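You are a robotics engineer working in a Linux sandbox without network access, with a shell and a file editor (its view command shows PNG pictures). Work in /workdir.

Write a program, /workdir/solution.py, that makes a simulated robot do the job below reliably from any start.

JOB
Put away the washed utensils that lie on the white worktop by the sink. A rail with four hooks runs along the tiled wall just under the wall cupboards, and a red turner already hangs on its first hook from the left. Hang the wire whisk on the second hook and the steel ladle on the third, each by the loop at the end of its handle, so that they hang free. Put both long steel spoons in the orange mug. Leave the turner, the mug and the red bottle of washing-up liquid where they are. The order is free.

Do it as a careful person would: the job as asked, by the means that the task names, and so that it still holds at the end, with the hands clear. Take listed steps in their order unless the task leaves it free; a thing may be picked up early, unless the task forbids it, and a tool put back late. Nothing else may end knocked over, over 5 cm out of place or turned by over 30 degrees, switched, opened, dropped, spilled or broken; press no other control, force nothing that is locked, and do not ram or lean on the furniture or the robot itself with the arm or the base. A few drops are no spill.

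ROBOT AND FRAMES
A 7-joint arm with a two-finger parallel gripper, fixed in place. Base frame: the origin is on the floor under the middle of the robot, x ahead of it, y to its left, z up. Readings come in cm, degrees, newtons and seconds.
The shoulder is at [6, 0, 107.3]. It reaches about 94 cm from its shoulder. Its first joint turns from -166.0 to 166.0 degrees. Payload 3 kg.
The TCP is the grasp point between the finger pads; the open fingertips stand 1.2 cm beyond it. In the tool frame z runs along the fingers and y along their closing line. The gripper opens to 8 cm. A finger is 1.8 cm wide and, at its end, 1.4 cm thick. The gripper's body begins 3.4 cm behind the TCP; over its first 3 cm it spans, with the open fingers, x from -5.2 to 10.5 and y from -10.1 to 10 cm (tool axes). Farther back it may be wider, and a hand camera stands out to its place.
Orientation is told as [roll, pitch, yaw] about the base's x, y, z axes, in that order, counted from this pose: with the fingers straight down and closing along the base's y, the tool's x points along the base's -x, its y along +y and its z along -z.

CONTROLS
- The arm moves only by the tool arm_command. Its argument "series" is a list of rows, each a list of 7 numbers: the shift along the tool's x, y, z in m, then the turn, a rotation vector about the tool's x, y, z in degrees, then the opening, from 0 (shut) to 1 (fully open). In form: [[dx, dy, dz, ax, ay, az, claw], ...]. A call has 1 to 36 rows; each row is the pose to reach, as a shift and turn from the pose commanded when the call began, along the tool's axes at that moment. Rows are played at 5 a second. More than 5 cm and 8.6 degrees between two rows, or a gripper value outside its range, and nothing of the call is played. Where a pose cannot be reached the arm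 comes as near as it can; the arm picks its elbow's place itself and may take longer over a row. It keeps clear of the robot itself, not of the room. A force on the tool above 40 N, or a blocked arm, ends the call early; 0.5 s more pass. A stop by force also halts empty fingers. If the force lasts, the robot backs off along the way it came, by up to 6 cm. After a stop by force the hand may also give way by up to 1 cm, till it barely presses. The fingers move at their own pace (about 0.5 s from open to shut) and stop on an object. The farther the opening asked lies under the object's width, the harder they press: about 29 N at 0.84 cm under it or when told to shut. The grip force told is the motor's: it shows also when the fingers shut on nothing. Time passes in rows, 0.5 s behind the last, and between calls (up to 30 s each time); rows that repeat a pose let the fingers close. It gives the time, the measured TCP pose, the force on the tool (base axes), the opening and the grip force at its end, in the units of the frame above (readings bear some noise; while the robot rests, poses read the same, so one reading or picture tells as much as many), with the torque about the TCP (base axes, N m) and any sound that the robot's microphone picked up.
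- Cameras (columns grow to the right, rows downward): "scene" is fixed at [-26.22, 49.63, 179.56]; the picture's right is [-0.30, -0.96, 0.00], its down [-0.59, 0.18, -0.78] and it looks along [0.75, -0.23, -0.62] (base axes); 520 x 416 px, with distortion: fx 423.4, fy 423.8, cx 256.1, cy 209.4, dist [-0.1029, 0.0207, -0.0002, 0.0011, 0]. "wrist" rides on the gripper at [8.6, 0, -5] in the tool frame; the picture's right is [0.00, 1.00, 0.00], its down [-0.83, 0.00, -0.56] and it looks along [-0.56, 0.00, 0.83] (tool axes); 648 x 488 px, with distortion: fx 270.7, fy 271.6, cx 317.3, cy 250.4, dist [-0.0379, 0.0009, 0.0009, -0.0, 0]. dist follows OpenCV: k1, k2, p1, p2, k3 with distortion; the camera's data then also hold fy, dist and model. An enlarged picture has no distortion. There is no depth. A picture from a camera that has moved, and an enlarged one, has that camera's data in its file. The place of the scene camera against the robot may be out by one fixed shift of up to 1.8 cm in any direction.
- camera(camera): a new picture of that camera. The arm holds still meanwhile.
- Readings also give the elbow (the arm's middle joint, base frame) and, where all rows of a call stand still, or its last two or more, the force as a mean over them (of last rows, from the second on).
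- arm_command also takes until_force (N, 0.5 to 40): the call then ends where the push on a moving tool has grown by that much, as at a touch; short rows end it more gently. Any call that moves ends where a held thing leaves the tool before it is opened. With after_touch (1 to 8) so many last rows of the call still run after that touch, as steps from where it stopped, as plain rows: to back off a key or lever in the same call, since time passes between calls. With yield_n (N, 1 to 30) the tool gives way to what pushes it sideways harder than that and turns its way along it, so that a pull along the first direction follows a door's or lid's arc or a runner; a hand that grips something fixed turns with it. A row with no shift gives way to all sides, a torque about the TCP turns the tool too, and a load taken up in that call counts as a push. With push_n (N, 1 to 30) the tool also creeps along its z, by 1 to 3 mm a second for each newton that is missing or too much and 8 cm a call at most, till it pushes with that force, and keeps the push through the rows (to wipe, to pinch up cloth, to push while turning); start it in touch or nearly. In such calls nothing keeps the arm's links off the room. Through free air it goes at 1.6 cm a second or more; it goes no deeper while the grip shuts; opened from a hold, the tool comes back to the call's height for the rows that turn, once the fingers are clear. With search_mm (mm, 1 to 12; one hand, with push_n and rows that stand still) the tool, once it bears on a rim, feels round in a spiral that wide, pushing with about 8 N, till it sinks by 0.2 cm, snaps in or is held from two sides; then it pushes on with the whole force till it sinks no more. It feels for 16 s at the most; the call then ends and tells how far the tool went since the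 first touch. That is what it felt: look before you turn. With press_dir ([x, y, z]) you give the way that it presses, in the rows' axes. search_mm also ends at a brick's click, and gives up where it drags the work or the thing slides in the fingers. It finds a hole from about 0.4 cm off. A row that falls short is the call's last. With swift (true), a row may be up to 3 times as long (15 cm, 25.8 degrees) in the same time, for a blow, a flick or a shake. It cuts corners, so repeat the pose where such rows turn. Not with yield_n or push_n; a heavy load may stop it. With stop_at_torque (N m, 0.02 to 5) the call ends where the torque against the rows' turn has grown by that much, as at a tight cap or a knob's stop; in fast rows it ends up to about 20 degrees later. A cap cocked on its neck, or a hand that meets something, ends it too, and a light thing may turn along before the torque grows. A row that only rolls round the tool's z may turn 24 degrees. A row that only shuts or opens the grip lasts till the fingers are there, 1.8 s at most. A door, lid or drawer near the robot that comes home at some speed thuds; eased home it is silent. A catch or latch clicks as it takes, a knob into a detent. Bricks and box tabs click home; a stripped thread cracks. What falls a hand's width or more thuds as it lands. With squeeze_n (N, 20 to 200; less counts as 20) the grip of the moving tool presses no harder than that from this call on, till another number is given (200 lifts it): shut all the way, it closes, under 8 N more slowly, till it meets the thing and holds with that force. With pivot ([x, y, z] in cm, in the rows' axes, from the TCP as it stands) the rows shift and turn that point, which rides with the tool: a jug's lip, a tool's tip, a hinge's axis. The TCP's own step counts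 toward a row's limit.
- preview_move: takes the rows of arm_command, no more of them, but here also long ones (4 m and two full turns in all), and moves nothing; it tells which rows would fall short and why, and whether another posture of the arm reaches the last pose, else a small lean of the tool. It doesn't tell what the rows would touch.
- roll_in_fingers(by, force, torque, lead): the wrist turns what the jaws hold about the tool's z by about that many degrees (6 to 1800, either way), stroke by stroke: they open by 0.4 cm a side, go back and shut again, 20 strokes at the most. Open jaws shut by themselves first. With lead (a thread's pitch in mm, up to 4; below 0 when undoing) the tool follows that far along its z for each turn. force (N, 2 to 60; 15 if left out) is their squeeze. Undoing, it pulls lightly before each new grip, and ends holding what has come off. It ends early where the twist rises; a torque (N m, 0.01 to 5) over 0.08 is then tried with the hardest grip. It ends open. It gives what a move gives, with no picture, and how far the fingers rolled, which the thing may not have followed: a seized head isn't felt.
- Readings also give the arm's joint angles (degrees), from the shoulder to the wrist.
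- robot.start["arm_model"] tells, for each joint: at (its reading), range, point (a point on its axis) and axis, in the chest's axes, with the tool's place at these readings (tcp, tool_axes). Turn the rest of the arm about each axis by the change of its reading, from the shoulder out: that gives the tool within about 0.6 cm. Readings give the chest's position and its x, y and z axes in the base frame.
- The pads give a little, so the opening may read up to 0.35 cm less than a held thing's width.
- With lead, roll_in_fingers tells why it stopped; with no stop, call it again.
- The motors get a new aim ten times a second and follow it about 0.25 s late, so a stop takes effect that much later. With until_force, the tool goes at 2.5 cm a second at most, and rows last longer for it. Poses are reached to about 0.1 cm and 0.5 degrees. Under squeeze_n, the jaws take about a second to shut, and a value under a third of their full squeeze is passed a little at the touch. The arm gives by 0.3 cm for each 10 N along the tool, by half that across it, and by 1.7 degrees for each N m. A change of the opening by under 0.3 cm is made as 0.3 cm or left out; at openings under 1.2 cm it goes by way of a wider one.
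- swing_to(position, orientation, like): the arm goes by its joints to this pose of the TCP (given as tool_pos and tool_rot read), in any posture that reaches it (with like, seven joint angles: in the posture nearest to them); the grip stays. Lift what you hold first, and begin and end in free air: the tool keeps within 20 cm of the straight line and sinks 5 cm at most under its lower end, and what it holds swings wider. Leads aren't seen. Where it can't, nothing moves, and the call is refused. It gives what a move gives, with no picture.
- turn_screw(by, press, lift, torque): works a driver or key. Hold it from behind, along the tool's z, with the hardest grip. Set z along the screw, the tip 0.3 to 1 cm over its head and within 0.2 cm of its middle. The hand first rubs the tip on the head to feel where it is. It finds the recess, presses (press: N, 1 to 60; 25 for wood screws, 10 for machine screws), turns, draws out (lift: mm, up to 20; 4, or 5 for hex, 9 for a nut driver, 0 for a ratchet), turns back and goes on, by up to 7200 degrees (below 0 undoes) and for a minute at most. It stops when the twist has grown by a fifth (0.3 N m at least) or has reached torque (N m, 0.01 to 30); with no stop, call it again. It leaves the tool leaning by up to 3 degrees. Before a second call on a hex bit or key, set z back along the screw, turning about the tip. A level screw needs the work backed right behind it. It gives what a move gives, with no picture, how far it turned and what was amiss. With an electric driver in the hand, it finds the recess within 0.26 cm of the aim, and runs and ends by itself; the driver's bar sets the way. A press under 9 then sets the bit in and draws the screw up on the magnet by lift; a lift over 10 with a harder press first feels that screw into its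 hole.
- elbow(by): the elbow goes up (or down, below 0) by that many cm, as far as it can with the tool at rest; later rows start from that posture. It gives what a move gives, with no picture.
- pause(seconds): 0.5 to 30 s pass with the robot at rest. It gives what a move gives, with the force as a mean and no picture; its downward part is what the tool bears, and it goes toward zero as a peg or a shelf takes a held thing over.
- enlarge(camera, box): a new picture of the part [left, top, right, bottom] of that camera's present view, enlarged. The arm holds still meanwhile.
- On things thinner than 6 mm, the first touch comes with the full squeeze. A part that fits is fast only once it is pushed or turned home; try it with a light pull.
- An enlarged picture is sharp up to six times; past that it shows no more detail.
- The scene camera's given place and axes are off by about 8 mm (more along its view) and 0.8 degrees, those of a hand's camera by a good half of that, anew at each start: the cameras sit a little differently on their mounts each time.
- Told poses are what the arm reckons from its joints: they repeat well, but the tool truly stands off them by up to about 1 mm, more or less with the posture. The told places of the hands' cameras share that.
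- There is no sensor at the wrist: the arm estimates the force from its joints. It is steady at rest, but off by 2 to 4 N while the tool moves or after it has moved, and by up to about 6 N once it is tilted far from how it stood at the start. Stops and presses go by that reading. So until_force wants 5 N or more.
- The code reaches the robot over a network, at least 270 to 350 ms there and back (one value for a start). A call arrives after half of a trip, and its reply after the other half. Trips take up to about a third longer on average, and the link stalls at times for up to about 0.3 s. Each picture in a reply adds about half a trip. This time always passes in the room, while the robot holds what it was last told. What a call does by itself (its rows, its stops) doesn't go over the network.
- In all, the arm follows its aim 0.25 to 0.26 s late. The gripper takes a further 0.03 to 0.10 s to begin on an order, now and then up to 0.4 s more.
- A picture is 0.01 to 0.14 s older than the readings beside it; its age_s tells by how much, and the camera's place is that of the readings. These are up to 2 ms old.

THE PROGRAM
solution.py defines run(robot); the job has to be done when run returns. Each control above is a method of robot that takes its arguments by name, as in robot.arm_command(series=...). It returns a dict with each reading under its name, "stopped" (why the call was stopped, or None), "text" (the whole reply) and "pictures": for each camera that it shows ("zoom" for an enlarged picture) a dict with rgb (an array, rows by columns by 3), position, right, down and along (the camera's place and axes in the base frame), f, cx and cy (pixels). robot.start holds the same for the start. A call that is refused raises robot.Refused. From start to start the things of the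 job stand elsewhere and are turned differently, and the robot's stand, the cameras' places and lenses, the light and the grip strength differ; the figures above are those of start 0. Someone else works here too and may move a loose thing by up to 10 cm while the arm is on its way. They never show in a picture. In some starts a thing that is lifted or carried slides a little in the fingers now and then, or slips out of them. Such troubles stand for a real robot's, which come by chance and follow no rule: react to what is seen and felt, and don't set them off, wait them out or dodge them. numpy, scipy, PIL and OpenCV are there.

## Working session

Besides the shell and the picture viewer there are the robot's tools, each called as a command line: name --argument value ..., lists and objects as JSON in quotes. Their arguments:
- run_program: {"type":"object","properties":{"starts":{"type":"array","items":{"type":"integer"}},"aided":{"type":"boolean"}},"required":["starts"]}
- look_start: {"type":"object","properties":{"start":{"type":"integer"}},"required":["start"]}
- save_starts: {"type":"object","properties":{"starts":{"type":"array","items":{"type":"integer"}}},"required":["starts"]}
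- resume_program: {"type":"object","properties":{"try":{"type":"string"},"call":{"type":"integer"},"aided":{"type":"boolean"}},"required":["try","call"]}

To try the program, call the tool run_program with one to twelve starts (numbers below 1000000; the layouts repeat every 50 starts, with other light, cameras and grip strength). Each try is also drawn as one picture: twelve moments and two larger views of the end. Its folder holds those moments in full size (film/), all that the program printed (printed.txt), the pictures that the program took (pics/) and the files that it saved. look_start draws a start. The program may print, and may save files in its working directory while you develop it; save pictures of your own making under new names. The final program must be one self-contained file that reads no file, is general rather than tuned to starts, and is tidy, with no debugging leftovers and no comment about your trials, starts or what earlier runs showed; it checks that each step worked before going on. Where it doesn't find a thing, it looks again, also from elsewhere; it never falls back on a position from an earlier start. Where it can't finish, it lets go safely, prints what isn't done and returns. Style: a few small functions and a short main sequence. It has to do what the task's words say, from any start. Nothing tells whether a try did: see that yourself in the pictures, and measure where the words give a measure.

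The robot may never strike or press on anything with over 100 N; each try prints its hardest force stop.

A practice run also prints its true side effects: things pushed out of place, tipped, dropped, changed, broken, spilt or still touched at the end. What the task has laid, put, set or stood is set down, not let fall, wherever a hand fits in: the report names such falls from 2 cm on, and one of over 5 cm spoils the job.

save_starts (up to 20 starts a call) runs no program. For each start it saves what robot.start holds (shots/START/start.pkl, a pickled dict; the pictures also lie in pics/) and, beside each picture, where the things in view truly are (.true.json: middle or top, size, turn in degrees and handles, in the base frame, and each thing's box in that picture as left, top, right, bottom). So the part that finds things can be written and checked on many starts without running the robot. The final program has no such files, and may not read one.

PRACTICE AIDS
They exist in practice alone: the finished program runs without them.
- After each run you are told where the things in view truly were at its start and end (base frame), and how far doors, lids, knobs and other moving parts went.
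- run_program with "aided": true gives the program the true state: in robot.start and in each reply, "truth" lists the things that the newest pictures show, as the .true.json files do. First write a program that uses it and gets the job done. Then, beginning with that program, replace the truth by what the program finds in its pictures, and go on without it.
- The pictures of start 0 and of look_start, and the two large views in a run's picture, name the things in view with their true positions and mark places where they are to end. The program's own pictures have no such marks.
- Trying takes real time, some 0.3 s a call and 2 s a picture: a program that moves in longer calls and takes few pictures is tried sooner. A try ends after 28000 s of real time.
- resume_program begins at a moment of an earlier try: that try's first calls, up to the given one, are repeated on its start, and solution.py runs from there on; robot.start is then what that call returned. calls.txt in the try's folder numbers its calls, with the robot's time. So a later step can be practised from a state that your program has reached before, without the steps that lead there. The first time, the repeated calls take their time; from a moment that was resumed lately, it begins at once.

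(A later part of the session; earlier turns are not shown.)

```bash
cd /workdir; for s in 64 72 73; do echo == $s; cut -c1-150 runs/031_start$s/log.txt | grep "kitchen\|held\|bar\|lowered\|tug\|hangs\|stands\|slid\|spoon\|hook\|loop" ; done
```

```text
== 64
[0/6] kitchen 0.64 [32.49 81.95  0.    0.    0.   44.68]
[43/100] spot first spoon 0.77 [-33.34 -42.18] 89.78
[43/106] spot second spoon 0.74 [-53.69 -38.03] 108.71
[110/178] hook whisk 1.02 [ -0.28   0.32 142.44] [6, 7]
[133/211] loop 0.63 [-13.31 -14.93  92.  ] 17.48 [9, 11]
[152/238] held whisk 1.47 [ 0.    0.13 -0.   -0.   -0.    0.04] 1.93 14
[152/238] bar 0.08 0.78
[162/255] held whisk 1.15 [-0.   -0.19  0.    0.    0.   -0.16] 1.93 15
[162/255] bar 0.14 0.53
[168/270] hook again 0.80 [ 0.03 -0.16  0.  ] [16, 17, 18]
[168/272] held whisk 1.43 [ 0.   -0.02  0.   -0.    0.   -0.08] 1.93 19
[168/272] bar -0.12 0.41
[174/279] lowered 0 [-1.38 -0.02  1.05] [-2.7, -2.5, 0.3] None
[176/283] tug [-1.51 -0.09  0.92] [-2.9, -1.4, -0.5] stopped in row 5: the force on the tool changed by as much as was asked; the commanded pose now l
[193/311] hangs whisk 0.92 20
[224/358] hook ladle 1.04 [ -0.25  -9.67 142.4 ] [21, 22]
[252/397] held ladle 1.28 [-0.    0.11 -0.01  0.   -1.24  0.17] 1.18 25
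[276/444] held ladle 0.80 [ 0.    0.01 -0.18  0.    0.73 -0.32] 1.18 26
[284/459] lowered 0 [0.02 0.82 0.78] [-2.4, -1.2, -1.0] stopped in row 16: the force on the tool changed by as much as was asked; the commanded pose n
[284/461] held ladle 1.16 [-0.    0.01 -0.07  0.   -3.14  0.4 ] 1.18 27
[314/508] hangs ladle 0.68 28
[322/521] close first spoon 0.94 [ 0.06  0.36  0.   -0.   -0.    0.18] 29
[324/525] close first spoon 0.87 [ 0.13 -0.08  0.   -0.01 -0.    0.57] 30
[333/541] held first spoon 0.81 [-0.1   0.01 -0.12  0.   -0.99  0.02] 0.84 31
[356/586] held first spoon 0.69 [ 0.01  0.    0.03  0.   -0.13 -0.18] 0.84 32
[366/604] lowered 0.00 [-2.1, -2.8, 1.2] None 0.84
[379/619] stands 1.16 -80.01 [ 0.07 -0.28  0.18  0.    2.9  -1.37] 34
[379/620] slide second spoon [12.  0.  0.] [-18.35   0.     0.98 127.28 127.28   0.  ] 24
[392/636] close second spoon 1.01 [ 0.34  0.2   0.01 -0.02 -0.    0.95] 35
[410/665] slid [-0.4, -1.8, 6.8] None
[424/685] close second spoon 1.07 [-0.28  0.02 -0.01  0.01 -0.   -0.49] 36
[426/688] close second spoon 1.05 [ 0.09  0.    0.   -0.   -0.    0.1 ] 37
[436/702] held second spoon 0.89 [-0.09 -0.03 -0.14  0.    0.39 -0.34] 0.76 38
[454/738] held second spoon 0.79 [ 0.13  0.07  0.02 -0.   -1.06  0.14] 0.76 39
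[465/757] lowered -0.01 [-0.8, -3.0, 0.0] None 0.76
[480/777] stands 1.16 -84.86 [-0.22 -0.82  0.13  0.    2.89 -0.54] 41
[509/815] hangs whisk 1.12 42
[513/821] hangs ladle 0.93 43
[546/875] spot first spoon 0.36 [ 5.5  -9.68] 87.88
[546/879] spot second spoon 0.32 [  5.6  -34.83] -87.53
[563/897] stands 1.06 -84.95 [-0.2  -0.87  0.36  0.    1.16 -1.94] 48
== 72
[0/6] kitchen 0.73 [39.46 75.25  0.    0.    0.   44.9 ]
[28/77] spot first spoon 0.75 [-39.39 -28.  ] 90.55
[28/86] spot second spoon 0.67 [-41.69 -33.68] 90.83
[100/168] hook whisk 0.84 [  0.1   -0.05 142.29] [5, 6]
[126/205] loop 0.67 [-38.91 -12.72  92.29] 16.73 [8, 10]
[149/238] held whisk 0.87 [-0.    0.27 -0.   -0.   -0.    0.08] 1.95 13
[149/238] bar -0.26 0.72
[164/267] held whisk 0.88 [ 0.   -0.2   0.    0.    0.   -0.25] 1.91 14
[164/267] bar 0.24 0.61
[170/281] hook again 0.75 [ 0.11 -0.25  0.07] [15, 16, 17]
[170/284] held whisk 1.08 [-0.    0.01 -0.    0.   -0.   -0.1 ] 1.91 18
[170/284] bar -0.04 0.39
[176/292] lowered 0 [-1.44  0.    0.95] [0.5, -4.8, 0.7] None
[178/296] tug [-1.53  0.04  0.89] [1.8, -0.8, 1.5] stopped in row 6: the force on the tool changed by as much as was asked; the commanded pose now lie
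[195/326] hangs whisk 0.79 19
[222/362] hook ladle 0.62 [  0.2   -9.97 142.32] [20, 21]
[262/414] hangs whisk 0.81 23
[287/470] spot first spoon 0.83 [-41.68 -33.61] 90.96
[287/476] spot second spoon 0.76 [-39.6  -28.17] 91.63
[350/556] hook ladle 0.68 [ -0.   -10.5  142.56] [29, 30]
[380/600] STOP pick stopped in row 3: the held thing left the tool; the commanded pose is now the measured one [0.0, -0.8, 0.4] [  61.7  -19.2   -3.8 
[380/600] FAILED the arm stopped: stopped in row 3: the held thing left the tool; the commanded pose is now the measured one
[395/619] hangs whisk 0.80 33
[416/664] spot first spoon 0.79 [-39.65 -28.2 ] 91.32
[416/669] spot second spoon 0.73 [-41.61 -33.51] 90.58
[480/759] hook ladle 0.59 [ -0.1  -10.23 142.69] [38, 39]
[510/801] STOP pick stopped in row 3: the held thing left the tool; the commanded pose is now the measured one [0.4, -0.9, -0.2] [  47.2  -20.7   10.3
[510/801] FAILED the arm stopped: stopped in row 3: the held thing left the tool; the commanded pose is now the measured one
[528/824] hangs whisk 0.79 42
[554/875] spot first spoon 0.78 [-41.67 -33.8 ] 90.88
[554/880] spot second spoon 0.65 [-39.58 -28.26] 91.58
[589/918] close second spoon 0.72 [-0.03 -0.29 -0.    0.01  0.   -0.45] 48
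[592/922] close second spoon 0.84 [-0.02  0.12 -0.    0.02 -0.   -0.76] 49
[601/936] held second spoon 0.66 [-0.01 -0.3  -0.11 -0.   -2.36 -0.23] 0.79 50
[616/962] held second spoon 0.70 [ 0.1   0.2  -0.12 -0.   -1.42  0.14] 0.79 51
[626/980] lowered 0.02 [-1.3, -3.4, 1.4] None 0.79
[637/994] stands 1.17 -83.32 [ 0.02 -0.08  0.45 -0.    3.45 -0.84] 53
[645/1006] close first spoon 0.91 [-0.14 -0.07 -0.    0.01  0.   -0.57] 54
[648/1009] close first spoon 0.91 [-0.35  0.03 -0.01 -0.   -0.    0.05] 55
[657/1024] held first spoon 0.73 [ 0.44 -0.26 -0.12 -0.   -1.31  0.39] 0.73 56
[667/1041] held first spoon 0.71 [ 0.31  0.18 -0.01  0.    0.91 -0.22] 0.73 57
[678/1062] lowered -0.00 [0.9, -3.6, 3.1] None 0.73
[693/1082] stands 0.80 -91.04 [ 0.16 -0.05  0.24 -0.   -1.09 -2.89] 59
[737/1137] hook ladle 0.66 [ -0.09 -10.33 142.54] [60, 61]
[772/1187] held ladle 1.23 [ 0.   -0.15 -0.21  0.   -1.46  0.17] 1.12 64
[797/1229] held ladle 0.76 [ 0.    0.   -0.18 -0.    0.71  0.15] 1.12 65
[807/1252] lowered 0 [-0.23  0.89 -0.15] [0.8, 3.1, 2.3] stopped in row 20: the force on the tool changed by as much as was asked; the commanded pose 
[807/1254] held ladle 0.75 [ 0.    0.01  0.1   0.   -0.06 -0.07] 1.12 66
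[835/1297] hangs ladle 0.63 67
[839/1303] hangs whisk 0.81 68
[843/1309] hangs ladle 0.65 69
[868/1349] spot first spoon 0.00 [-59.13 -21.51] -64.13
[868/1353] spot second spoon 0.00 [-58.84 -21.99] -64.01
[888/1374] stands 0.80 -78.17 [-0.22  0.    0.2  -0.    1.36 -0.12] 74
== 73
[0/6] kitchen 0.70 [46.46 68.44  0.    0.    0.   45.19]
[22/57] spot first spoon 1.00 [-40.   -37.54] -167.95
[22/67] spot second spoon 0.82 [-34.78 -62.91] -110.14
[95/153] hook whisk 0.67 [ -0.08  -0.32 142.57] [5, 6]
[117/181] loop 0.55 [-22.73 -12.93  92.07] 16.33 [8, 10]
[146/218] held whisk 1.28 [ 0.   -0.01  0.   -0.   -0.    0.06] 1.95 13
[146/218] bar 0.02 0.65
[162/255] held whisk 0.90 [-0.   -0.21 -0.   -0.   -0.   -0.26] 1.95 14
[162/255] bar 0.08 0.45
[170/270] hook again 0.43 [ 0.07 -0.1  -0.07] [15, 16, 17]
[170/272] held whisk 0.53 [-0.   -0.06 -0.    0.   -0.   -0.25] 1.95 18
[170/272] bar -0.04 0.45
[176/281] lowered 0 [-1.38  0.06  0.92] [3.2, -2.8, 1.4] None
[177/284] tug [-1.54  0.09  0.88] [3.2, 2.1, 2.6] stopped in row 6: the force on the tool changed by as much as was asked; the commanded pose now lies
[193/313] hangs whisk 0.74 19
[219/348] hook ladle 0.64 [ -0.06 -10.35 142.61] [20, 21]
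[252/397] held ladle 1.15 [ 0.   -0.11  0.09  0.    0.62 -0.39] 1.22 24
[276/442] held ladle 0.41 [-0.    0.25  0.25  0.   -2.9  -0.16] 1.19 25
[286/461] lowered 0 [-0.03  1.16 -1.18] [-2.8, -2.2, -1.7] None expected 0.53
[291/473] held ladle 0.59 [-0.    0.09 -0.06  0.   -5.99 -0.67] 1.19 26
[301/495] lowered -0.30 [-0.3   1.19 -1.2 ] [-2.1, -0.8, -1.5] None expected 0.53
[306/507] held ladle 0.46 [-0.    0.01 -0.13 -0.   -8.23  0.4 ] 1.16 27
[316/532] lowered 0.30 [-0.05  0.99 -0.59] [-2.4, -3.2, -0.8] stopped in row 23: the force on the tool changed by as much as was asked; the commanded 
[316/534] held ladle 0.53 [-0.   -0.09 -0.18 -0.   -2.95  1.75] 1.19 28
[343/578] hangs ladle 0.62 29
[354/593] close first spoon 1.21 [ 0.15  0.03  0.    0.   -0.   -0.17] 30
[356/596] close first spoon 0.99 [ 0.01  0.03  0.   -0.    0.    0.05] 31
[366/612] held first spoon 1.08 [-0.13  0.   -0.11 -0.    0.77  0.27] 0.76 32
[373/627] held first spoon 1.18 [ 0.26 -0.01 -0.11  0.   -0.22 -0.02] 0.76 33
[384/646] lowered 0.28 [1.4, -4.6, 3.2] stopped in row 28: the force on the tool changed by as much as was asked; the commanded pose now lies on the r
[392/656] stands 0.94 142.77 [-0.07 -0.35 -0.   -0.    0.85 -4.74] 35
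[392/657] slide second spoon [-3.  0.  0.] [  -9.22    0.38    1.22 -145.57   84.04   25.67] 8
[400/667] close second spoon 1.06 [-0.08 -0.05 -0.    0.   -0.   -0.02] 36
[409/679] slid [-1.3, 0.0, 4.7] None
[415/690] close second spoon 1.09 [ 0.12 -0.03  0.   -0.01  0.    0.62] 37
[418/693] close second spoon 0.97 [ 0.16 -0.    0.    0.   -0.   -0.  ] 38
[427/707] held second spoon 1.02 [-0.02 -0.09 -0.01  0.    0.45  0.19] 0.76 39
[438/730] held second spoon 0.97 [ 0.02  0.12 -0.21  0.   -2.37 -0.33] 0.76 40
[449/748] lowered 0.01 [-1.4, -1.7, 0.0] None 0.76
[455/757] stands 0.80 150.49 [-0.42 -0.08  0.3   0.    0.98  0.27] 42
[468/775] hangs whisk 0.75 43
[473/783] hangs ladle 0.64 44
[499/829] spot first spoon 0.36 [  5.9  -12.03] 88.11
[499/834] spot second spoon 0.35 [  5.93 -11.6 ] 88.01
[518/857] stands 0.93 151.71 [-0.47  0.15  0.2  -0.    1.61  0.85] 50
```

```bash
cd /workdir && wc -l src/*.py && cat src/a_geometry.py src/b_model.py src/c_arm.py
```

```text
   81 src/a_geometry.py
  100 src/b_model.py
  255 src/c_arm.py
  180 src/d_view.py
   35 src/e_kitchen.py
   80 src/f_things.py
   53 src/g_survey.py
  184 src/h_pick.py
  156 src/i_hang.py
  106 src/j_mug.py
   72 src/k_job.py
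 1302 total
"""Hang the whisk and the ladle on their hooks and stand both long spoons in the mug.

Lengths are in cm, angles in degrees and poses are 4 x 4 matrices.  Once the kitchen has been found in the
pictures, all is reckoned in its frame: x towards the wall, y to the left along it, z up from the floor, with
the origin under the second hook.
"""
import collections
import contextlib
import copy
import itertools

import cv2
import numpy as np
from scipy import ndimage
from scipy.spatial.transform import Rotation

X, Y, Z = np.eye(3)
RANDOM = np.random.default_rng(0)


class Failed(Exception):
    """A step did not work."""


# ---------------------------------------------------------------- geometry

def unit(v):
    return np.asarray(v, float) / np.linalg.norm(v, axis=-1, keepdims=True)


def pose(position=(0, 0, 0), axes=np.eye(3)):
    T = np.eye(4)
    T[:3, :3], T[:3, 3] = axes, position
    return T


def turn(axis, angle):
    return pose(axes=Rotation.from_rotvec(np.asarray(axis, float) * angle, degrees=True).as_matrix())


def nudge(six):
    """The pose made of a shift and a rotation vector."""
    return pose(six[:3]) @ turn(six[3:], 1)


def as_six(T):
    return np.r_[T[:3, 3], Rotation.from_matrix(T[:3, :3]).as_rotvec(degrees=True)]


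def between(A, B):
    """Pose B as seen from pose A."""
    return np.linalg.solve(A, B)


def back(tool, distance):
    return tool @ pose(-distance * Z)


def heading(v):
    return np.degrees(np.arctan2(v[1], v[0]))


def carry(T, points):
    return np.asarray(points, float) @ T[:3, :3].T + T[:3, 3]


def carry_balls(T, balls):
    return np.c_[carry(T, balls[:, :3]), balls[:, 3]]


def ball_row(first, last, count):
    """Balls (x, y, z, radius) evenly spaced from one to another."""
    return np.linspace(first, last, count)


def glide(A, B, step, swivel):
    """Poses after A up to B, at most so many cm and degrees apart."""
    six = as_six(between(A, B))
    count = int(max(np.linalg.norm(six[:3]) / step, np.linalg.norm(six[3:]) / swivel)) + 1
    return [A @ nudge(six * (k + 1) / count) for k in range(count)]


# ---------------------------------------------------------------- the arm and the kitchen as bodies

LINKS = [(0, 0, 0), (0, 0, -90), (0, 31.6, 90), (8.25, 0, 90), (-8.25, 38.4, -90), (0, 0, 90), (8.8, 0, 90)]
SENSE, ZERO = np.array([1, 1, 1, -1, 1, -1, 1]), np.array([0, 0, 0, 0, 0, 180, 180])
LOWEST, HIGHEST = np.array([-160, -95, -160, 33, -160, -29, -206]), np.array([160, 95, 160, 166, 160, 157, 116])
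SHOULDER, WRIST_TO_TCP = np.array([6, 0, 107.3]), 20.7
FINGERS_DOWN = np.diag([-1.0, 1, -1])
ARM_BALLS = {2: [(0, 0, -18, 6.2), (0, 0, -10, 6.2), (4, 2, -4, 6.2), (8.25, 5, 0, 6)],
             3: [(0, 0, 5, 6), (-4, 4, 1, 6.2), (-8.25, 10, 0, 6.2)],
             4: [(0, 0, -22, 6), (0, 4, -18, 5), (0, 8, -13, 3.8), (0, 9, -8, 3.8), (0, 8.3, 0, 5.2), (0, 4, 0, 5.4)],
             5: [(0, 0, 0.8, 5.2), (8.8, 4.3, 0, 5.3), (8.8, -1.5, 0, 4.8)]}
HAND_BALLS = np.vstack([ball_row((0, -8.3, z, 2.1), (0, 8.3, z, 2.1), 9) for z in (-5.2, -8.2)]
                       + [[(0, 0, -13.5, 5), (0, 7.5, -12, 2.8), (0, -7.5, -12, 2.8), (-3.8, 0, -6.4, 2.9),
                           (5.5, 0, -8, 1.4), (9.4, 0, -6.2, 2.4)]])
STAND_BALLS = np.vstack([ball_row((4, 0, 80, 11), (6, 0, 107, 10), 4), ball_row((-16, 17, 76, 4), (-16, 17, 150, 4), 14),
                         ball_row((-13, 10, 155, 9), (-13, 26, 155, 9), 3)])

WORKTOP = 91.0
FRONT, RIGHT_END, WALL = -56.2, -92.3, 5.5
SINK = (-46.7, 3.3, -6.8, 46.2)
FURNITURE = np.array([                                 # boxes: lowest corner, highest corner
    [(FRONT, -300, 0), (99, 300, WORKTOP)],
    [(FRONT - 4, -300, 0), (99, 300, 86)],             # handles of the floor units
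    [(WALL, -300, 0), (99, 300, 300)],
    [(-27.8, -300, 151.5), (99, 300, 300)],            # wall cupboards
    [(-32.5, -300, 155), (99, 300, 300)],              # their handles
    [(1.2, -30, 146), (99, 20, 150)],                  # rail
    [(-22.5, 18, 110), (3, 23, 128.5)],                # tap
    [(-5, 10, 91), (3, 26, 112)],
    [(-22, 32, 91), (99, 300, 128)],                   # second tap and soap
    [(-60, 50, 91), (99, 300, 135)],                   # things beyond the sink
    [(-1.5, 8.3, 119), (2, 11.7, 144)],                # turner
    [(-2, 6, 110), (2, 14, 120)],
    [(-7, -42.5, 91), (2, -33, 114)],                  # bottle
    [(-25.2, -67.5, 91), (99, -44.2, 117)],            # waste dryer
    [(-28.5, -60.5, 110), (-24, -51, 116)],            # the handle of its lid
    [(-25, -91, 91), (99, -69.5, 132.5)],              # water purifier
    [(-39, -91, 116), (99, -69.5, 132.5)],
    [(-37.5, -88.5, 91), (99, -71.5, 93.3)],           # its tray
    [(-60, -300, 0), (99, -93, 104)],                  # things on the next table
    [(-30, -300, 0), (99, -91, 150)]])


def link_poses(base, joints):
    """For n postures, the poses of the seven links and of the tool: n x 8 x 4 x 4."""
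    angles = np.radians(np.atleast_2d(joints) * SENSE + ZERO)
    T, poses = base @ pose(SHOULDER), []
    for (length, offset, twist), c, s in zip(LINKS, np.cos(angles.T), np.sin(angles.T)):
        ct, st = np.cos(np.radians(twist)), np.sin(np.radians(twist))
        step = np.tile([[0, 0, 0, length], [0, 0, -st, -st * offset], [0, 0, ct, ct * offset], [0, 0, 0, 1]], (len(c), 1, 1))
        step[:, :3, :2] = np.array([[c, -s], [s * ct, c * ct], [s * st, c * st]]).transpose(2, 0, 1)
        T = T @ step
        poses.append(T)
    return np.stack(poses + [T @ pose(WRIST_TO_TCP * Z)], 1)


def solve_joints(base, goal, seeds, rounds=40):
    """The postures near the seeds that bring the tool to the goal, and which of them do."""
    joints = np.array(np.atleast_2d(seeds), float)
    for _ in range(rounds):
        links = link_poses(base, joints)
        tool = links[:, 7]
        miss = np.c_[(goal[:3, 3] - tool[:, :3, 3]) / 30,
                     Rotation.from_matrix(goal[:3, :3] @ tool[:, :3, :3].transpose(0, 2, 1)).as_rotvec()]
        there = np.abs(miss).max(1) < 0.002
        if there.all():
            break
        axes = links[:, :7, :3, 2] * SENSE[:, None]
        J = np.concatenate([np.cross(axes, tool[:, None, :3, 3] - links[:, :7, :3, 3]) / 30, axes], 2)
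        J[((joints <= LOWEST) | (joints >= HIGHEST)) & (RANDOM.random(joints.shape) < 0.7)] = 0
        step = (J @ np.linalg.solve(J.transpose(0, 2, 1) @ J + 0.001 * np.eye(6), miss[..., None]))[..., 0]
        step *= 0.5 / np.maximum(np.abs(step).max(1, keepdims=True), 0.5)
        joints = np.clip(joints + np.degrees(step), LOWEST, HIGHEST)
    return joints, there


def placed(poses, balls):
    """Balls that ride on each of n poses: n x balls x 4."""
    balls = np.asarray(balls, float)
    centres = balls[:, :3] @ poses[:, :3, :3].transpose(0, 2, 1) + poses[:, None, :3, 3]
    return np.concatenate([centres, np.broadcast_to(balls[:, 3:], centres.shape[:2] + (1,))], 2)


def gap_to_boxes(balls, boxes):
    x, y, z = (np.maximum(boxes[:, 0, k] - balls[..., k, None], balls[..., k, None] - boxes[:, 1, k]) for k in range(3))
    distance = np.sqrt(sum(np.maximum(outside, 0) ** 2 for outside in (x, y, z))) + np.minimum(np.maximum(np.maximum(x, y), z), 0)
    return (distance.min(-1) - balls[..., 3]).min(-1, initial=99)


def gap_to_balls(balls, others):
    a, b = balls[..., :3], others[..., :3].swapaxes(-1, -2)
    distance = np.sqrt(np.abs((a ** 2).sum(-1, keepdims=True) + (b ** 2).sum(-2, keepdims=True) - 2 * a @ b))
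    return ((distance - others[..., None, :, 3]).min(-1, initial=99) - balls[..., 3]).min(-1, initial=99)


def finger_balls(opening):
    return np.array([(x, side * (opening / 2 + y), z, r) for side in (-1, 1)
                     for x, y, z, r in ((0.3, 0.7, 0.5, 0.7), (-0.3, 0.7, 0.5, 0.7), (0, 0.7, -0.5, 0.9), (0, 1.7, -2.2, 1.2))])


# ---------------------------------------------------------------- moving

NO_BALLS = np.zeros((0, 4))
MOST_ELBOW_LEAN = 0.55                                 # the sine of it; farther out the robot picks postures of its own
OVER_THINGS = WORKTOP + 9                              # between places the hand keeps above all that lies about


def connect(ends, free):
    """A chain of postures between two, by two random trees that grow together."""
    trees = [[[end]] for end in ends]
    for attempt in range(1500):
        sample = ends[0] + RANDOM.random() * (ends[1] - ends[0]) + RANDOM.normal(0, min(8 + attempt / 3, 60), 7)
        sample, reached = np.clip(sample, LOWEST, HIGHEST), []
        for tree in trees:
            branch = min(tree, key=lambda way: np.linalg.norm(way[-1] - sample))
            nearer = branch[-1] + 20 * unit(sample - branch[-1] + 1e-9)
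            if free(branch[-1], sample):
                tree.append(branch + [sample])
                reached.append(tree[-1])
            elif free(branch[-1], nearer):
                tree.append(branch + [nearer])
        if len(reached) == 2:
            return reached[0] + reached[1][-2::-1]
    raise Failed("no free way for the arm")


def shortened(way, free):
    """The chain of postures, with its corners left out or pulled in as far as there is room."""
    for _ in range(30 * len(way)):
        k = RANDOM.integers(1, len(way) - 1)
        corner = way[k] + RANDOM.random(7) ** 2 * ((way[k - 1] + way[k + 1]) / 2 - way[k])
        if len(way) > 3 and free(way[k - 1], way[k + 1]):
            del way[k]
        elif free(way[k - 1], corner, way[k + 1]):
            way[k] = corner
    return way


class Arm:
    """The robot, with what is known of the room round it."""

    def __init__(self, robot):
        self.robot = robot
        self.base = np.eye(4)                          # the robot's place in the kitchen
        self.mount = np.eye(4)                         # the hand camera's true place, seen from its told one
        self.clutter = {}                              # balls round each loose thing, by name
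        self.holding, self.held = None, np.eye(4)      # the name of the held thing and its pose in the tool's frame
        self.load = NO_BALLS                           # balls round it, in the same frame
        self.refused = []                              # postures that the robot would not go to
        self.reading = robot.start
        self.told = self.measured()                    # the pose last commanded, in the robot's frame
        self.opening = min(8.0, self.width)

    def measured(self):
        axes = Rotation.from_euler("xyz", self.reading["tool_rot"], degrees=True).as_matrix() @ FINGERS_DOWN
        return pose(self.reading["tool_pos"], axes)

    tool = property(lambda self: self.base @ self.measured())
    aim = property(lambda self: self.base @ self.told)
    joints = property(lambda self: np.array(self.reading["joint angles"], float))
    width = property(lambda self: self.reading["gripper_width"])

    @contextlib.contextmanager
    def allowing(self, name):
        """For a while, let the hand come to the named thing."""
        balls = self.clutter.pop(name)
        try:
            yield
        finally:
            self.clutter[name] = balls

    def emptied(self):
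        """A twin for planning that leaves the load out."""
        twin = copy.copy(self)
        twin.load = NO_BALLS
        return twin

    def tool_for(self, place):
        """The tool's pose that puts the held thing in this one."""
        return place @ np.linalg.inv(self.held)

    def gap(self, balls, boxes=FURNITURE):
        """For n sets of balls, the room that each leaves."""
        around = np.vstack([carry_balls(self.base, STAND_BALLS[4:]), *self.clutter.values()])
        return np.minimum(gap_to_boxes(balls, boxes), gap_to_balls(balls, around))

    def hand_room(self, tools, opening=None):
        """For n poses of the tool, the room round the hand and its load.  Only the fingers may touch the worktop."""
        fingers = np.vstack([finger_balls(self.opening if opening is None else opening), self.load])
        return np.minimum(self.gap(placed(tools, HAND_BALLS)), self.gap(placed(tools, fingers), FURNITURE[2:]) + 0.3)

    def room(self, joints, opening=None, above=0):
        """For n postures, the room round the arm, its hand and its load; the last two also keep above a height."""
        links = link_poses(self.base, joints)
        limbs = {k: placed(links[:, k], balls) for k, balls in ARM_BALLS.items()}
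        hand, load = placed(links[:, 7], np.vstack([HAND_BALLS, finger_balls(self.opening)])), placed(links[:, 7], self.load)
        trunk = np.concatenate([limbs[2], placed(np.tile(self.base, (len(links), 1, 1)), STAND_BALLS[:4])], 1)
        return np.min([self.hand_room(links[:, 7], opening), self.gap(np.concatenate([*limbs.values()], 1)) - 1,
                       gap_to_balls(np.concatenate([limbs[5], hand], 1), trunk) - 1,
                       gap_to_balls(load, np.concatenate([trunk, limbs[3], limbs[4]], 1)),
                       np.concatenate([hand, load], 1).dot([0, 0, 1, -1]).min(1) - above,
                       60 * (MOST_ELBOW_LEAN - np.abs(links[:, 3, 2, 2])),
                       *[np.abs(joints - posture).max(1) / 4 - 2 for posture in self.refused]], 0)

    def ranked(self, tools, costs, opening=None):
        """The numbers of those poses that are free and within reach, the cheapest and most comfortable first."""
        tools = np.array(tools)
        wrist = tools[:, :3, 3] - WRIST_TO_TCP * tools[:, :3, 2] - carry(self.base, SHOULDER)
        reach = np.hypot((wrist * tools[:, :3, 2]).sum(1), np.linalg.norm(np.cross(wrist, tools[:, :3, 2]), axis=1) - LINKS[6][0])
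        room = self.hand_room(tools, opening)
        costs = costs + 2 * np.exp(-np.maximum(room, 0)) + np.exp((np.abs(reach - 47) - 23) / 2)
        return [k for k in np.argsort(costs) if room[k] > 0.4 and 22 < reach[k] < 70.8]

    def plan(self, ways, opening, away=0):
        """Of the ways, which come best first, an early one that the arm follows with ease: its number and first posture.

        At the end of a way the hand lets go and draws back by 'away'."""
        options, empty = [], self.emptied()
        for number, way in enumerate(ways):
            if options and len(options) > 4 * (min(options)[0] - 1):
                break
            poses = [T for A, B in zip(way, way[1:]) for T in glide(A, B, 3, 10)]
            retreat = glide(way[-1], back(way[-1], away), 3, 10)
            if min(self.hand_room(np.array([way[0], *poses]), opening).min(), empty.hand_room(np.array(retreat), opening).min()) > 0.3:
                starts = self.postures(way[0])
                paths = self.follow(starts[self.room(starts, opening) > 0.3][:12], poses + retreat)
                rooms = np.array([min(self.room(path[:-len(retreat)], opening).min(), empty.room(path, opening).min()) for path in paths])
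                costs = [self.strain(path).max() + np.abs(path[0] - self.joints).mean() / 100 for path in paths] + np.exp(-rooms)
                if (rooms > 0.3).any():
                    best = np.argmin(costs + 99 * (rooms <= 0.3))
                    options.append((costs[best] + len(options) / 10, number, paths[best][0]))
        if not options:
            raise Failed("the arm can't get there")
        return min(options)[1:]

    def postures(self, goal, count=60):
        """Postures that put the tool at the goal, the handiest first."""
        seeds = RANDOM.uniform(LOWEST, HIGHEST, (count, 7))
        reach = carry(np.linalg.inv(self.base), goal[:3, 3]) - SHOULDER
        seeds[:, :3] = RANDOM.normal((np.degrees(np.arctan2(reach[1], reach[0])), 10, 0), (35, 30, 45), (count, 3))
        seeds[0] = self.joints
        joints, there = solve_joints(self.base, goal, np.clip(seeds, LOWEST, HIGHEST))
        joints = joints[there]
        return joints[np.argsort(self.strain(joints) + np.abs(joints - self.joints).mean(1) / 100)]

    def strain(self, joints):
        """How near postures are to the joints' limits, to a straight wrist and to a dropped elbow."""
        slack = np.minimum(joints - LOWEST, HIGHEST - joints)
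        elbow = link_poses(self.base, joints)[:, 3, 2, 3]
        return np.exp(-slack / 8).sum(1) + np.exp(-(joints[:, 5] / 12) ** 2) / 2 + (140 - elbow) / 25

    def follow(self, starts, poses):
        """The postures that the arm passes through along the poses, from each of the starts from which it can."""
        paths = starts[:, None]
        for goal in poses:
            joints, there = solve_joints(self.base, goal, paths[:, -1], 12)
            paths = np.hstack([paths, joints[:, None]])[there & (np.abs(joints - paths[:, -1]).max(1) < 30)]
        return paths

    def route(self, goal):
        """Postures on a free way from the present one to the goal."""
        ends = np.array([self.joints, goal])
        at_ends = self.room(ends, above=OVER_THINGS)

        def free(*corners):
            line = np.vstack([np.linspace(a, b, int(np.abs(b - a).max() / 2) + 2) for a, b in zip(corners, corners[1:])])
            from_ends = np.abs(line[:, None] - ends).max(2)
            return (self.room(line, above=OVER_THINGS) > np.minimum(3, (at_ends - 0.3 + from_ends / 12).min(1))).all()

        return ends if free(*ends) else shortened(connect(ends, free), free)

    def swing(self, start, goal):
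        """Go straight in the joints, in steps that are the shorter the less room there is; tells whether the arm did."""
        line = np.linspace(start, goal, 9)
        tools = link_poses(np.eye(4), line)[:, 7]
        places = tools[:, :3, 3]
        bulge = np.linalg.norm(places - np.linspace(places[0], places[-1], 9), axis=1).max()
        if np.abs(goal - start).max() > max(22, 4 * self.room(line).min()) or bulge > 6 or places[:, 2].min() < places[[0, -1], 2].min() - 2:
            return self.swing(start, line[4]) and self.swing(line[4], goal)
        with contextlib.suppress(self.robot.Refused):
            angles = Rotation.from_matrix(tools[-1, :3, :3] @ FINGERS_DOWN).as_euler("xyz", degrees=True)
            self.reading = self.robot.swing_to(position=places[-1].tolist(), orientation=angles.tolist(), like=goal.tolist())
            self.arrived(tools[-1])
            if np.abs(self.joints - goal)[3:].max() < 8:
                return True
        note("refused", start, goal, self.joints)
        self.refused.append(goal)
        return False

    def arrived(self, told, may_stop=False):
        off = as_six(between(told, self.measured()))
        short = np.linalg.norm(off[:3]) > 0.8 or np.linalg.norm(off[3:]) > 4
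        self.told = self.measured() if self.reading["stopped"] or short else told
        if (self.reading["stopped"] or short) and not may_stop:
            raise Failed(f"the arm stopped: {self.reading['stopped'] or 'short of its aim'}")

    def travel(self, goal):
        for _ in range(4):
            way = self.route(goal)
            if all(self.swing(start, end) for start, end in zip(way, way[1:])):
                return
        raise Failed("the arm refuses to go there")

    def move(self, *poses, step=4.0, swivel=8.0, openings=(), **options):
        """Take the tool through the poses in straight lines, then the fingers through the openings."""
        rows = [(T, self.opening) for A, B in zip((self.aim, *poses), poses) for T in glide(A, B, step, swivel)]
        rows += [(poses[-1] if poses else self.aim, opening) for opening in openings]
        self.opening = rows[-1][1]
        for k in range(0, len(rows), 36):
            series = [[*(as_six(between(self.aim, T)) / (100, 100, 100, 1, 1, 1)), opening / 8] for T, opening in rows[k:k + 36]]
            self.reading = self.robot.arm_command(series=np.array(series).tolist(), **options)
            self.arrived(between(self.base, rows[k:k + 36][-1][0]), "until_force" in options)
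            if self.reading["stopped"]:
                break

    def release(self, openings, distance):
        """Open the fingers step by step, draw the hand straight back and open it fully."""
        self.move(openings=openings)
        self.holding, self.load = None, NO_BALLS
        self.move(back(self.aim, distance), step=1.5, openings=[8, 8])

    def look(self, points=None, margin=1.0):
        """A picture from the hand camera, enlarged round the points if any are given."""
        if points is None:
            return View(self, self.robot.camera(camera="wrist")["pictures"]["wrist"])
        start = self.robot.start["pictures"]["wrist"]
        size = np.array(start["rgb"].shape[1::-1])
        seen = carry(np.linalg.inv(self.tool @ self.lens), np.atleast_2d(points))
        pixels = start["f"] * seen[:, :2] / seen[:, 2:] + (start["cx"], start["cy"])
        half = np.ptp(pixels, axis=0) / 2 + margin * start["f"] / seen[:, 2].min()
        half = size * np.clip((half / size).max(), 1 / 12, 0.499)
        middle = np.clip((pixels.max(0) + pixels.min(0)) / 2, half, size - half)
        box = np.r_[middle - half, middle + half].round().astype(int).tolist()
        return View(self, self.robot.enlarge(camera="wrist", box=box)["pictures"]["zoom"])

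    @property
    def lens(self):
        """The hand camera's pose in the tool's frame."""
        start = self.robot.start
        axes = Rotation.from_euler("xyz", start["tool_rot"], degrees=True).as_matrix() @ FINGERS_DOWN
        return between(pose(start["tool_pos"], axes), camera_pose(start["pictures"]["wrist"])) @ self.mount

    def face(self, target, eyes, rolls=range(0, 360, 30)):
        """Go where the hand camera looks at the target from the first of the eyes that it can get to."""
        for eye in eyes:
            along = unit(np.subtract(target, eye))
            right = unit(np.cross(along, Z + 0.01 * X))
            upright = pose(eye, np.c_[right, np.cross(along, right), along])
            joints = np.vstack([self.postures(upright @ turn(Z, roll) @ turn(X, -12) @ np.linalg.inv(self.lens), 8) for roll in rolls])
            joints = joints[self.room(joints, above=OVER_THINGS) > 2]
            if len(joints):
                return self.travel(joints[np.argmin(self.strain(joints) + np.abs(joints - self.joints).mean(1) / 25)])
        raise Failed("no free place to look from")
```

```bash
cd /workdir && cat src/d_view.py src/e_kitchen.py
```

```text
# ---------------------------------------------------------------- seeing

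def camera_pose(picture):
    axes = np.column_stack([picture[k] for k in ("right", "down", "along")])
    return pose(picture["position"], Rotation.from_matrix(axes).as_matrix())


class View:
    """A picture from the hand camera, without distortion and with the hand itself masked out."""

    def __init__(self, arm, picture):
        self.arm, self.told, self.tool, self.cache = arm, camera_pose(picture), arm.measured(), {}
        self.riding = False
        self.focal = np.array([picture["f"], picture.get("fy", picture["f"])])
        self.centre = np.array([picture["cx"], picture["cy"]])
        self.rgb = np.ascontiguousarray(picture["rgb"])
        if "dist" in picture:
            K = np.r_[np.c_[np.diag(self.focal), self.centre], [Z]]
            self.rgb = cv2.undistort(self.rgb, K, np.array(picture["dist"], float))
        self.shade = np.log(self.rgb.mean(2, dtype=np.float32) + 12)
        self.mask = np.ones(self.shade.shape, np.uint8)
        self.hide(carry_balls(arm.tool, ball_row((2.5, -9, -4.4, 1.15), (2.5, 9, -4.4, 1.15), 37)))
        self.with_fingers = self.mask
        self.hide(carry_balls(arm.tool, finger_balls(arm.width)))

    @property
    def pose(self):
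        return (np.linalg.inv(self.tool) if self.riding else self.arm.base) @ self.told @ self.arm.mount

    def in_hand(self):
        """The same view in the tool's frame, for the fingers and what they hold."""
        twin = copy.copy(self)
        twin.riding, twin.mask, twin.cache = True, self.with_fingers, {}
        return twin

    def in_colour(self):
        """The same view with orange for dark."""
        twin, logs = copy.copy(self), np.log(self.rgb.astype(np.float32) + 12)
        twin.shade, twin.cache = (logs[..., 2] - logs[..., 0]) / 2, {}
        return twin

    def hide(self, balls):
        """Leave out what these balls cover."""
        self.mask, self.cache = self.mask.copy(), {}
        for pixel, depth, radius in zip(*self.project(balls[:, :3]), balls[:, 3]):
            if depth > 1:
                cv2.circle(self.mask, tuple(pixel.astype(int)), int((radius + 0.5) * self.focal[0] / depth), 0, -1)

    def project(self, points):
        """Pixels and depths of points."""
        seen = carry(np.linalg.inv(self.pose), points)
        return self.focal * seen[..., :2] / np.maximum(seen[..., 2:], 0.01) + self.centre, seen[..., 2]

    def sample(self, image, points):
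        """What an image that goes with this view holds at a 2-D array of points; 0 out of view."""
        pixels = np.clip(self.project(points)[0], -9, 9999).astype(np.float32)
        return cv2.remap(image, pixels, None, cv2.INTER_LINEAR)

    def shows(self, points):
        """The share of the points that are in view."""
        return self.sample(self.mask, np.reshape(points, (1, -1, 3))).mean()

    def slopes(self, blur):
        """The gradient of the brightness less its soft part, which shadows make, measured against the contrast nearby."""
        if blur not in self.cache:
            sharp = self.shade - ndimage.gaussian_filter(self.shade, 2.5 * blur)
            slope = np.dstack([ndimage.gaussian_filter(sharp, blur, order) for order in ((0, 1), (1, 0))]) * blur * 1.5
            nearby = np.sqrt(ndimage.gaussian_filter((slope ** 2).sum(2), 3 * blur))
            self.cache[blur] = slope * (self.mask / (nearby + 0.012))[..., None]
        return self.cache[blur]

    def flat_slopes(self, grid):
        """The direction of the brightness's gradient on a level grid."""
        slope = np.dstack([ndimage.gaussian_filter(self.sample(self.shade, grid), 0.8, order) for order in ((1, 0), (0, 1))])
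        return slope * cv2.erode(self.sample(self.mask, grid), np.ones((5, 5)))[..., None] / (np.linalg.norm(slope, axis=2, keepdims=True) + 0.025)

    def edge_fit(self, outline, poses, blur, flipped, slack):
        """How well each point of an outline lies on an edge, give or take so many blurs, for each of n poses: n x points.

        A row of an outline is a point on a rod's axis, the rod's direction, and its radius, whose sign picks the
        side.  The thing should be darker than its ground; the reverse counts by the factor 'flipped'."""
        seen = (np.linalg.inv(self.pose) @ poses).astype(np.float32)
        axes, outline = seen[:, :3, :3].transpose(0, 2, 1), outline.astype(np.float32)
        points = outline[:, :3] @ axes + seen[:, None, :3, 3]
        across = np.cross(outline[:, 3:6] @ axes, points)
        across /= np.linalg.norm(across, axis=2, keepdims=True) + 1e-6
        points += across * outline[:, 6:]
        pixels = self.focal * points[..., :2] / np.maximum(points[..., 2:], 0.01) + self.centre
        outward = across[..., :2] * np.sign(outline[:, 6:]) / (np.linalg.norm(across[..., :2], axis=2, keepdims=True) + 1e-6)
        pixels, best = np.clip(pixels, -999, 9999).astype(np.float32), -9
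        for k in np.linspace(-slack, slack, 2 * int(np.ceil(slack / 2)) + 1).tolist():
            slope = cv2.remap(self.slopes(blur), pixels + k * blur * outward, None, cv2.INTER_LINEAR)
            rise = slope[..., 0] * outward[..., 0] + slope[..., 1] * outward[..., 1]
            skew = np.abs(slope[..., 0] * outward[..., 1] - slope[..., 1] * outward[..., 0])
            best = np.maximum(best, (np.maximum(rise, -flipped * rise) - skew) * (1 - (k / (slack + 2)) ** 2))
        return best


def edge(*corners, spacing=0.4):
    """The outline of an edge through the corners, with the darker side on its right as seen from above."""
    return rod(*[(*corner, 1e-4) for corner in corners], spacing=spacing, sides=(1,))


def rod(*corners, spacing=0.4, sides=(1, -1)):
    """The outline of a round rod through the corners (x, y, z, radius)."""
    corners = np.array(corners, float)
    run = np.r_[0, np.cumsum(np.linalg.norm(np.diff(corners[:, :3], axis=0), axis=1))]
    knots = np.linspace(0, run[-1], int(run[-1] / spacing) + 2)
    line = np.column_stack([np.interp(knots, run, column) for column in corners.T])
    middle, direction = (line[1:] + line[:-1]) / 2, unit(np.diff(line[:, :3], axis=0))
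    return np.vstack([np.c_[middle[:, :3], direction, side * middle[:, 3]] for side in sides])


def moved(T, outline):
    return np.c_[carry(T, outline[:, :3]), outline[:, 3:6] @ T[:3, :3].T, outline[:, 6]]


def arc(radius_x, radius_y, first=360, last=0, count=17):
    angles = np.radians(np.linspace(first, last, count))
    return np.c_[radius_x * np.cos(angles), radius_y * np.sin(angles), np.zeros(count)]


def match(views, outline, poses, blur, flipped=0.5, slack=0):
    return np.mean([view.edge_fit(outline, poses, blur, flipped, slack).mean(1) for view in views], 0)


def nudges(sixes):
    poses = np.tile(np.eye(4), (len(sixes), 1, 1))
    poses[:, :3, 3], poses[:, :3, :3] = sixes[:, :3], Rotation.from_rotvec(sixes[:, 3:], degrees=True).as_matrix()
    return poses


def fit(views, outline, start, spread, blur=1.1, flipped=0.5, tries=4, toll=0.002):
    """The pose near the start at which an outline matches best, and how well.

    It is sought within a spread along and about the start's axes; to go that far along one costs the toll."""
    spread, found = np.asarray(spread, float), []
    pixels = [views[0].project(carry(start @ T, outline[::5, :3]))[0] for T in nudges(RANDOM.normal(0, spread, (20, 6)))]
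    widest = np.clip(2 * np.median(np.linalg.norm(np.std(pixels, 0), axis=1)) / blur, 2, 16)
    for attempt in range(tries):
        mean, scatter = RANDOM.normal(0, 0.5 * (attempt > 0), 6), np.eye(6)
        for slack in [*np.geomspace(widest, 2, int(np.log2(widest)))[attempt % 2:], 0]:
            for _ in range(6):
                draws = np.vstack([mean, RANDOM.multivariate_normal(mean, scatter, 120)])
                scores = match(views, outline, start @ nudges(draws * spread), blur, flipped, slack) - (draws ** 2 * toll).sum(1)
                best = draws[np.argsort(-scores)[:15]]
                scatter = 0.15 * scatter + (best - mean).T @ (best - mean) / len(best)
                mean = best.mean(0)
            scatter = 4 * scatter + 0.002 * np.eye(6)
        found.append((start @ nudge(best[0] * spread), scores.max()))
    return max(found, key=lambda one: one[1])


def flat_grid(corners, height, cell):
    xs, ys = (np.arange(low, high, cell) for low, high in zip(*corners))
    return np.stack(np.meshgrid(xs, ys, [height], indexing="ij"), -1)[:, :, 0]


def search(slopes, grid, outline, yaws, count):
    """The likeliest poses of a flat outline, given the slopes of the brightness on a level grid."""
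    cell = grid[1, 0, 0] - grid[0, 0, 0]
    reach = int(np.linalg.norm(outline[:, :2], axis=1).max() / cell + np.abs(outline[:, 6]).max() / cell) + 2
    best, best_yaw = np.zeros(grid.shape[:2]), np.zeros(grid.shape[:2])
    for yaw in yaws:
        turned = moved(turn(Z, yaw), outline)
        outward = np.cross(Z, turned[:, 3:6])
        cells = ((turned[:, :3] + outward * outline[:, 6:]) / cell).round().astype(int) + reach
        stencil = np.zeros((2 * reach + 1, 2 * reach + 1, 3), np.float32)
        stencil[cells[:, 0], cells[:, 1]] = outward * np.sign(outline[:, 6:])
        scores = sum(cv2.filter2D(slopes[..., k], -1, stencil[..., k], borderType=cv2.BORDER_CONSTANT) for k in (0, 1))
        scores /= np.count_nonzero(stencil.any(2))
        best_yaw[scores > best] = yaw
        best = np.maximum(best, scores)
    found = []
    for _ in range(count):
        j, i = cv2.minMaxLoc(best)[3]
        found.append(pose(grid[i, j]) @ turn(Z, best_yaw[i, j]))
        cv2.circle(best, (j, i), 8, 0, -1)
    return found


# ---------------------------------------------------------------- the camera's seat and the kitchen's place

PAD = np.array([(0.865, 4.15, 0.92), (0.865, 4.92, 0.92), (0.865, 4.94, -0.6), (0.865, 4.83, -0.6), (-0.865, 4.83, -0.6), (-0.865, 4, -0.6)])
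PADS_OUTLINE = np.vstack([edge(*PAD, spacing=0.06), edge(*PAD[::-1] * (1, -1, 1), spacing=0.06)])
KITCHEN_OUTLINE = np.vstack([
    edge((FRONT, 60, WORKTOP), (FRONT, RIGHT_END, WORKTOP), (-26, RIGHT_END, WORKTOP), spacing=2),
    edge(*[(SINK[i], SINK[j], WORKTOP + 0.1) for i, j in ((1, 2), (0, 2), (0, 3), (1, 3))], spacing=1.5),
    edge((-24.2, -67, WORKTOP), (-24.2, -45, WORKTOP), spacing=1.5),
    edge((-37, -86, WORKTOP), (-37, -74, WORKTOP), spacing=1.5)])


def calibrate(arm, views):
    """Find how the hand camera truly sits, from where it sees the pads of the open fingers."""
    along = pose(axes=arm.lens[:3, :3])
    pads, _ = fit([view.in_hand() for view in views], moved(np.linalg.inv(along), PADS_OUTLINE), along, (0.35, 0.35, 0.5, 0, 0, 0.6), flipped=0)
    arm.mount = arm.mount @ between(arm.lens, along @ between(pads, arm.lens))


def find_kitchen(views):
    """The kitchen's pose in the robot's frame, by the edges of the worktop and of the sink, and how well they match."""
    grid = flat_grid(((-20, -130), (130, 130)), WORKTOP, 1)
    slopes = sum(view.flat_slopes(grid) for view in views)
    middle = pose((-45, -20, WORKTOP))
    guesses = search(slopes, grid, moved(np.linalg.inv(middle), KITCHEN_OUTLINE), np.arange(-60, 150, 1.5), 6)
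    return max((refine_kitchen(views, guess @ np.linalg.inv(middle)) for guess in guesses), key=lambda found: found[1])


def refine_kitchen(views, guess):
    middle = pose((-45, -20, 0))
    outline = KITCHEN_OUTLINE - np.r_[middle[:3, 3], np.zeros(4)]
    found, score = fit(views, outline, guess @ middle, (0.8, 0.8, 0, 0, 0, 0.8), flipped=0, tries=1)
    return found @ np.linalg.inv(middle), score
```

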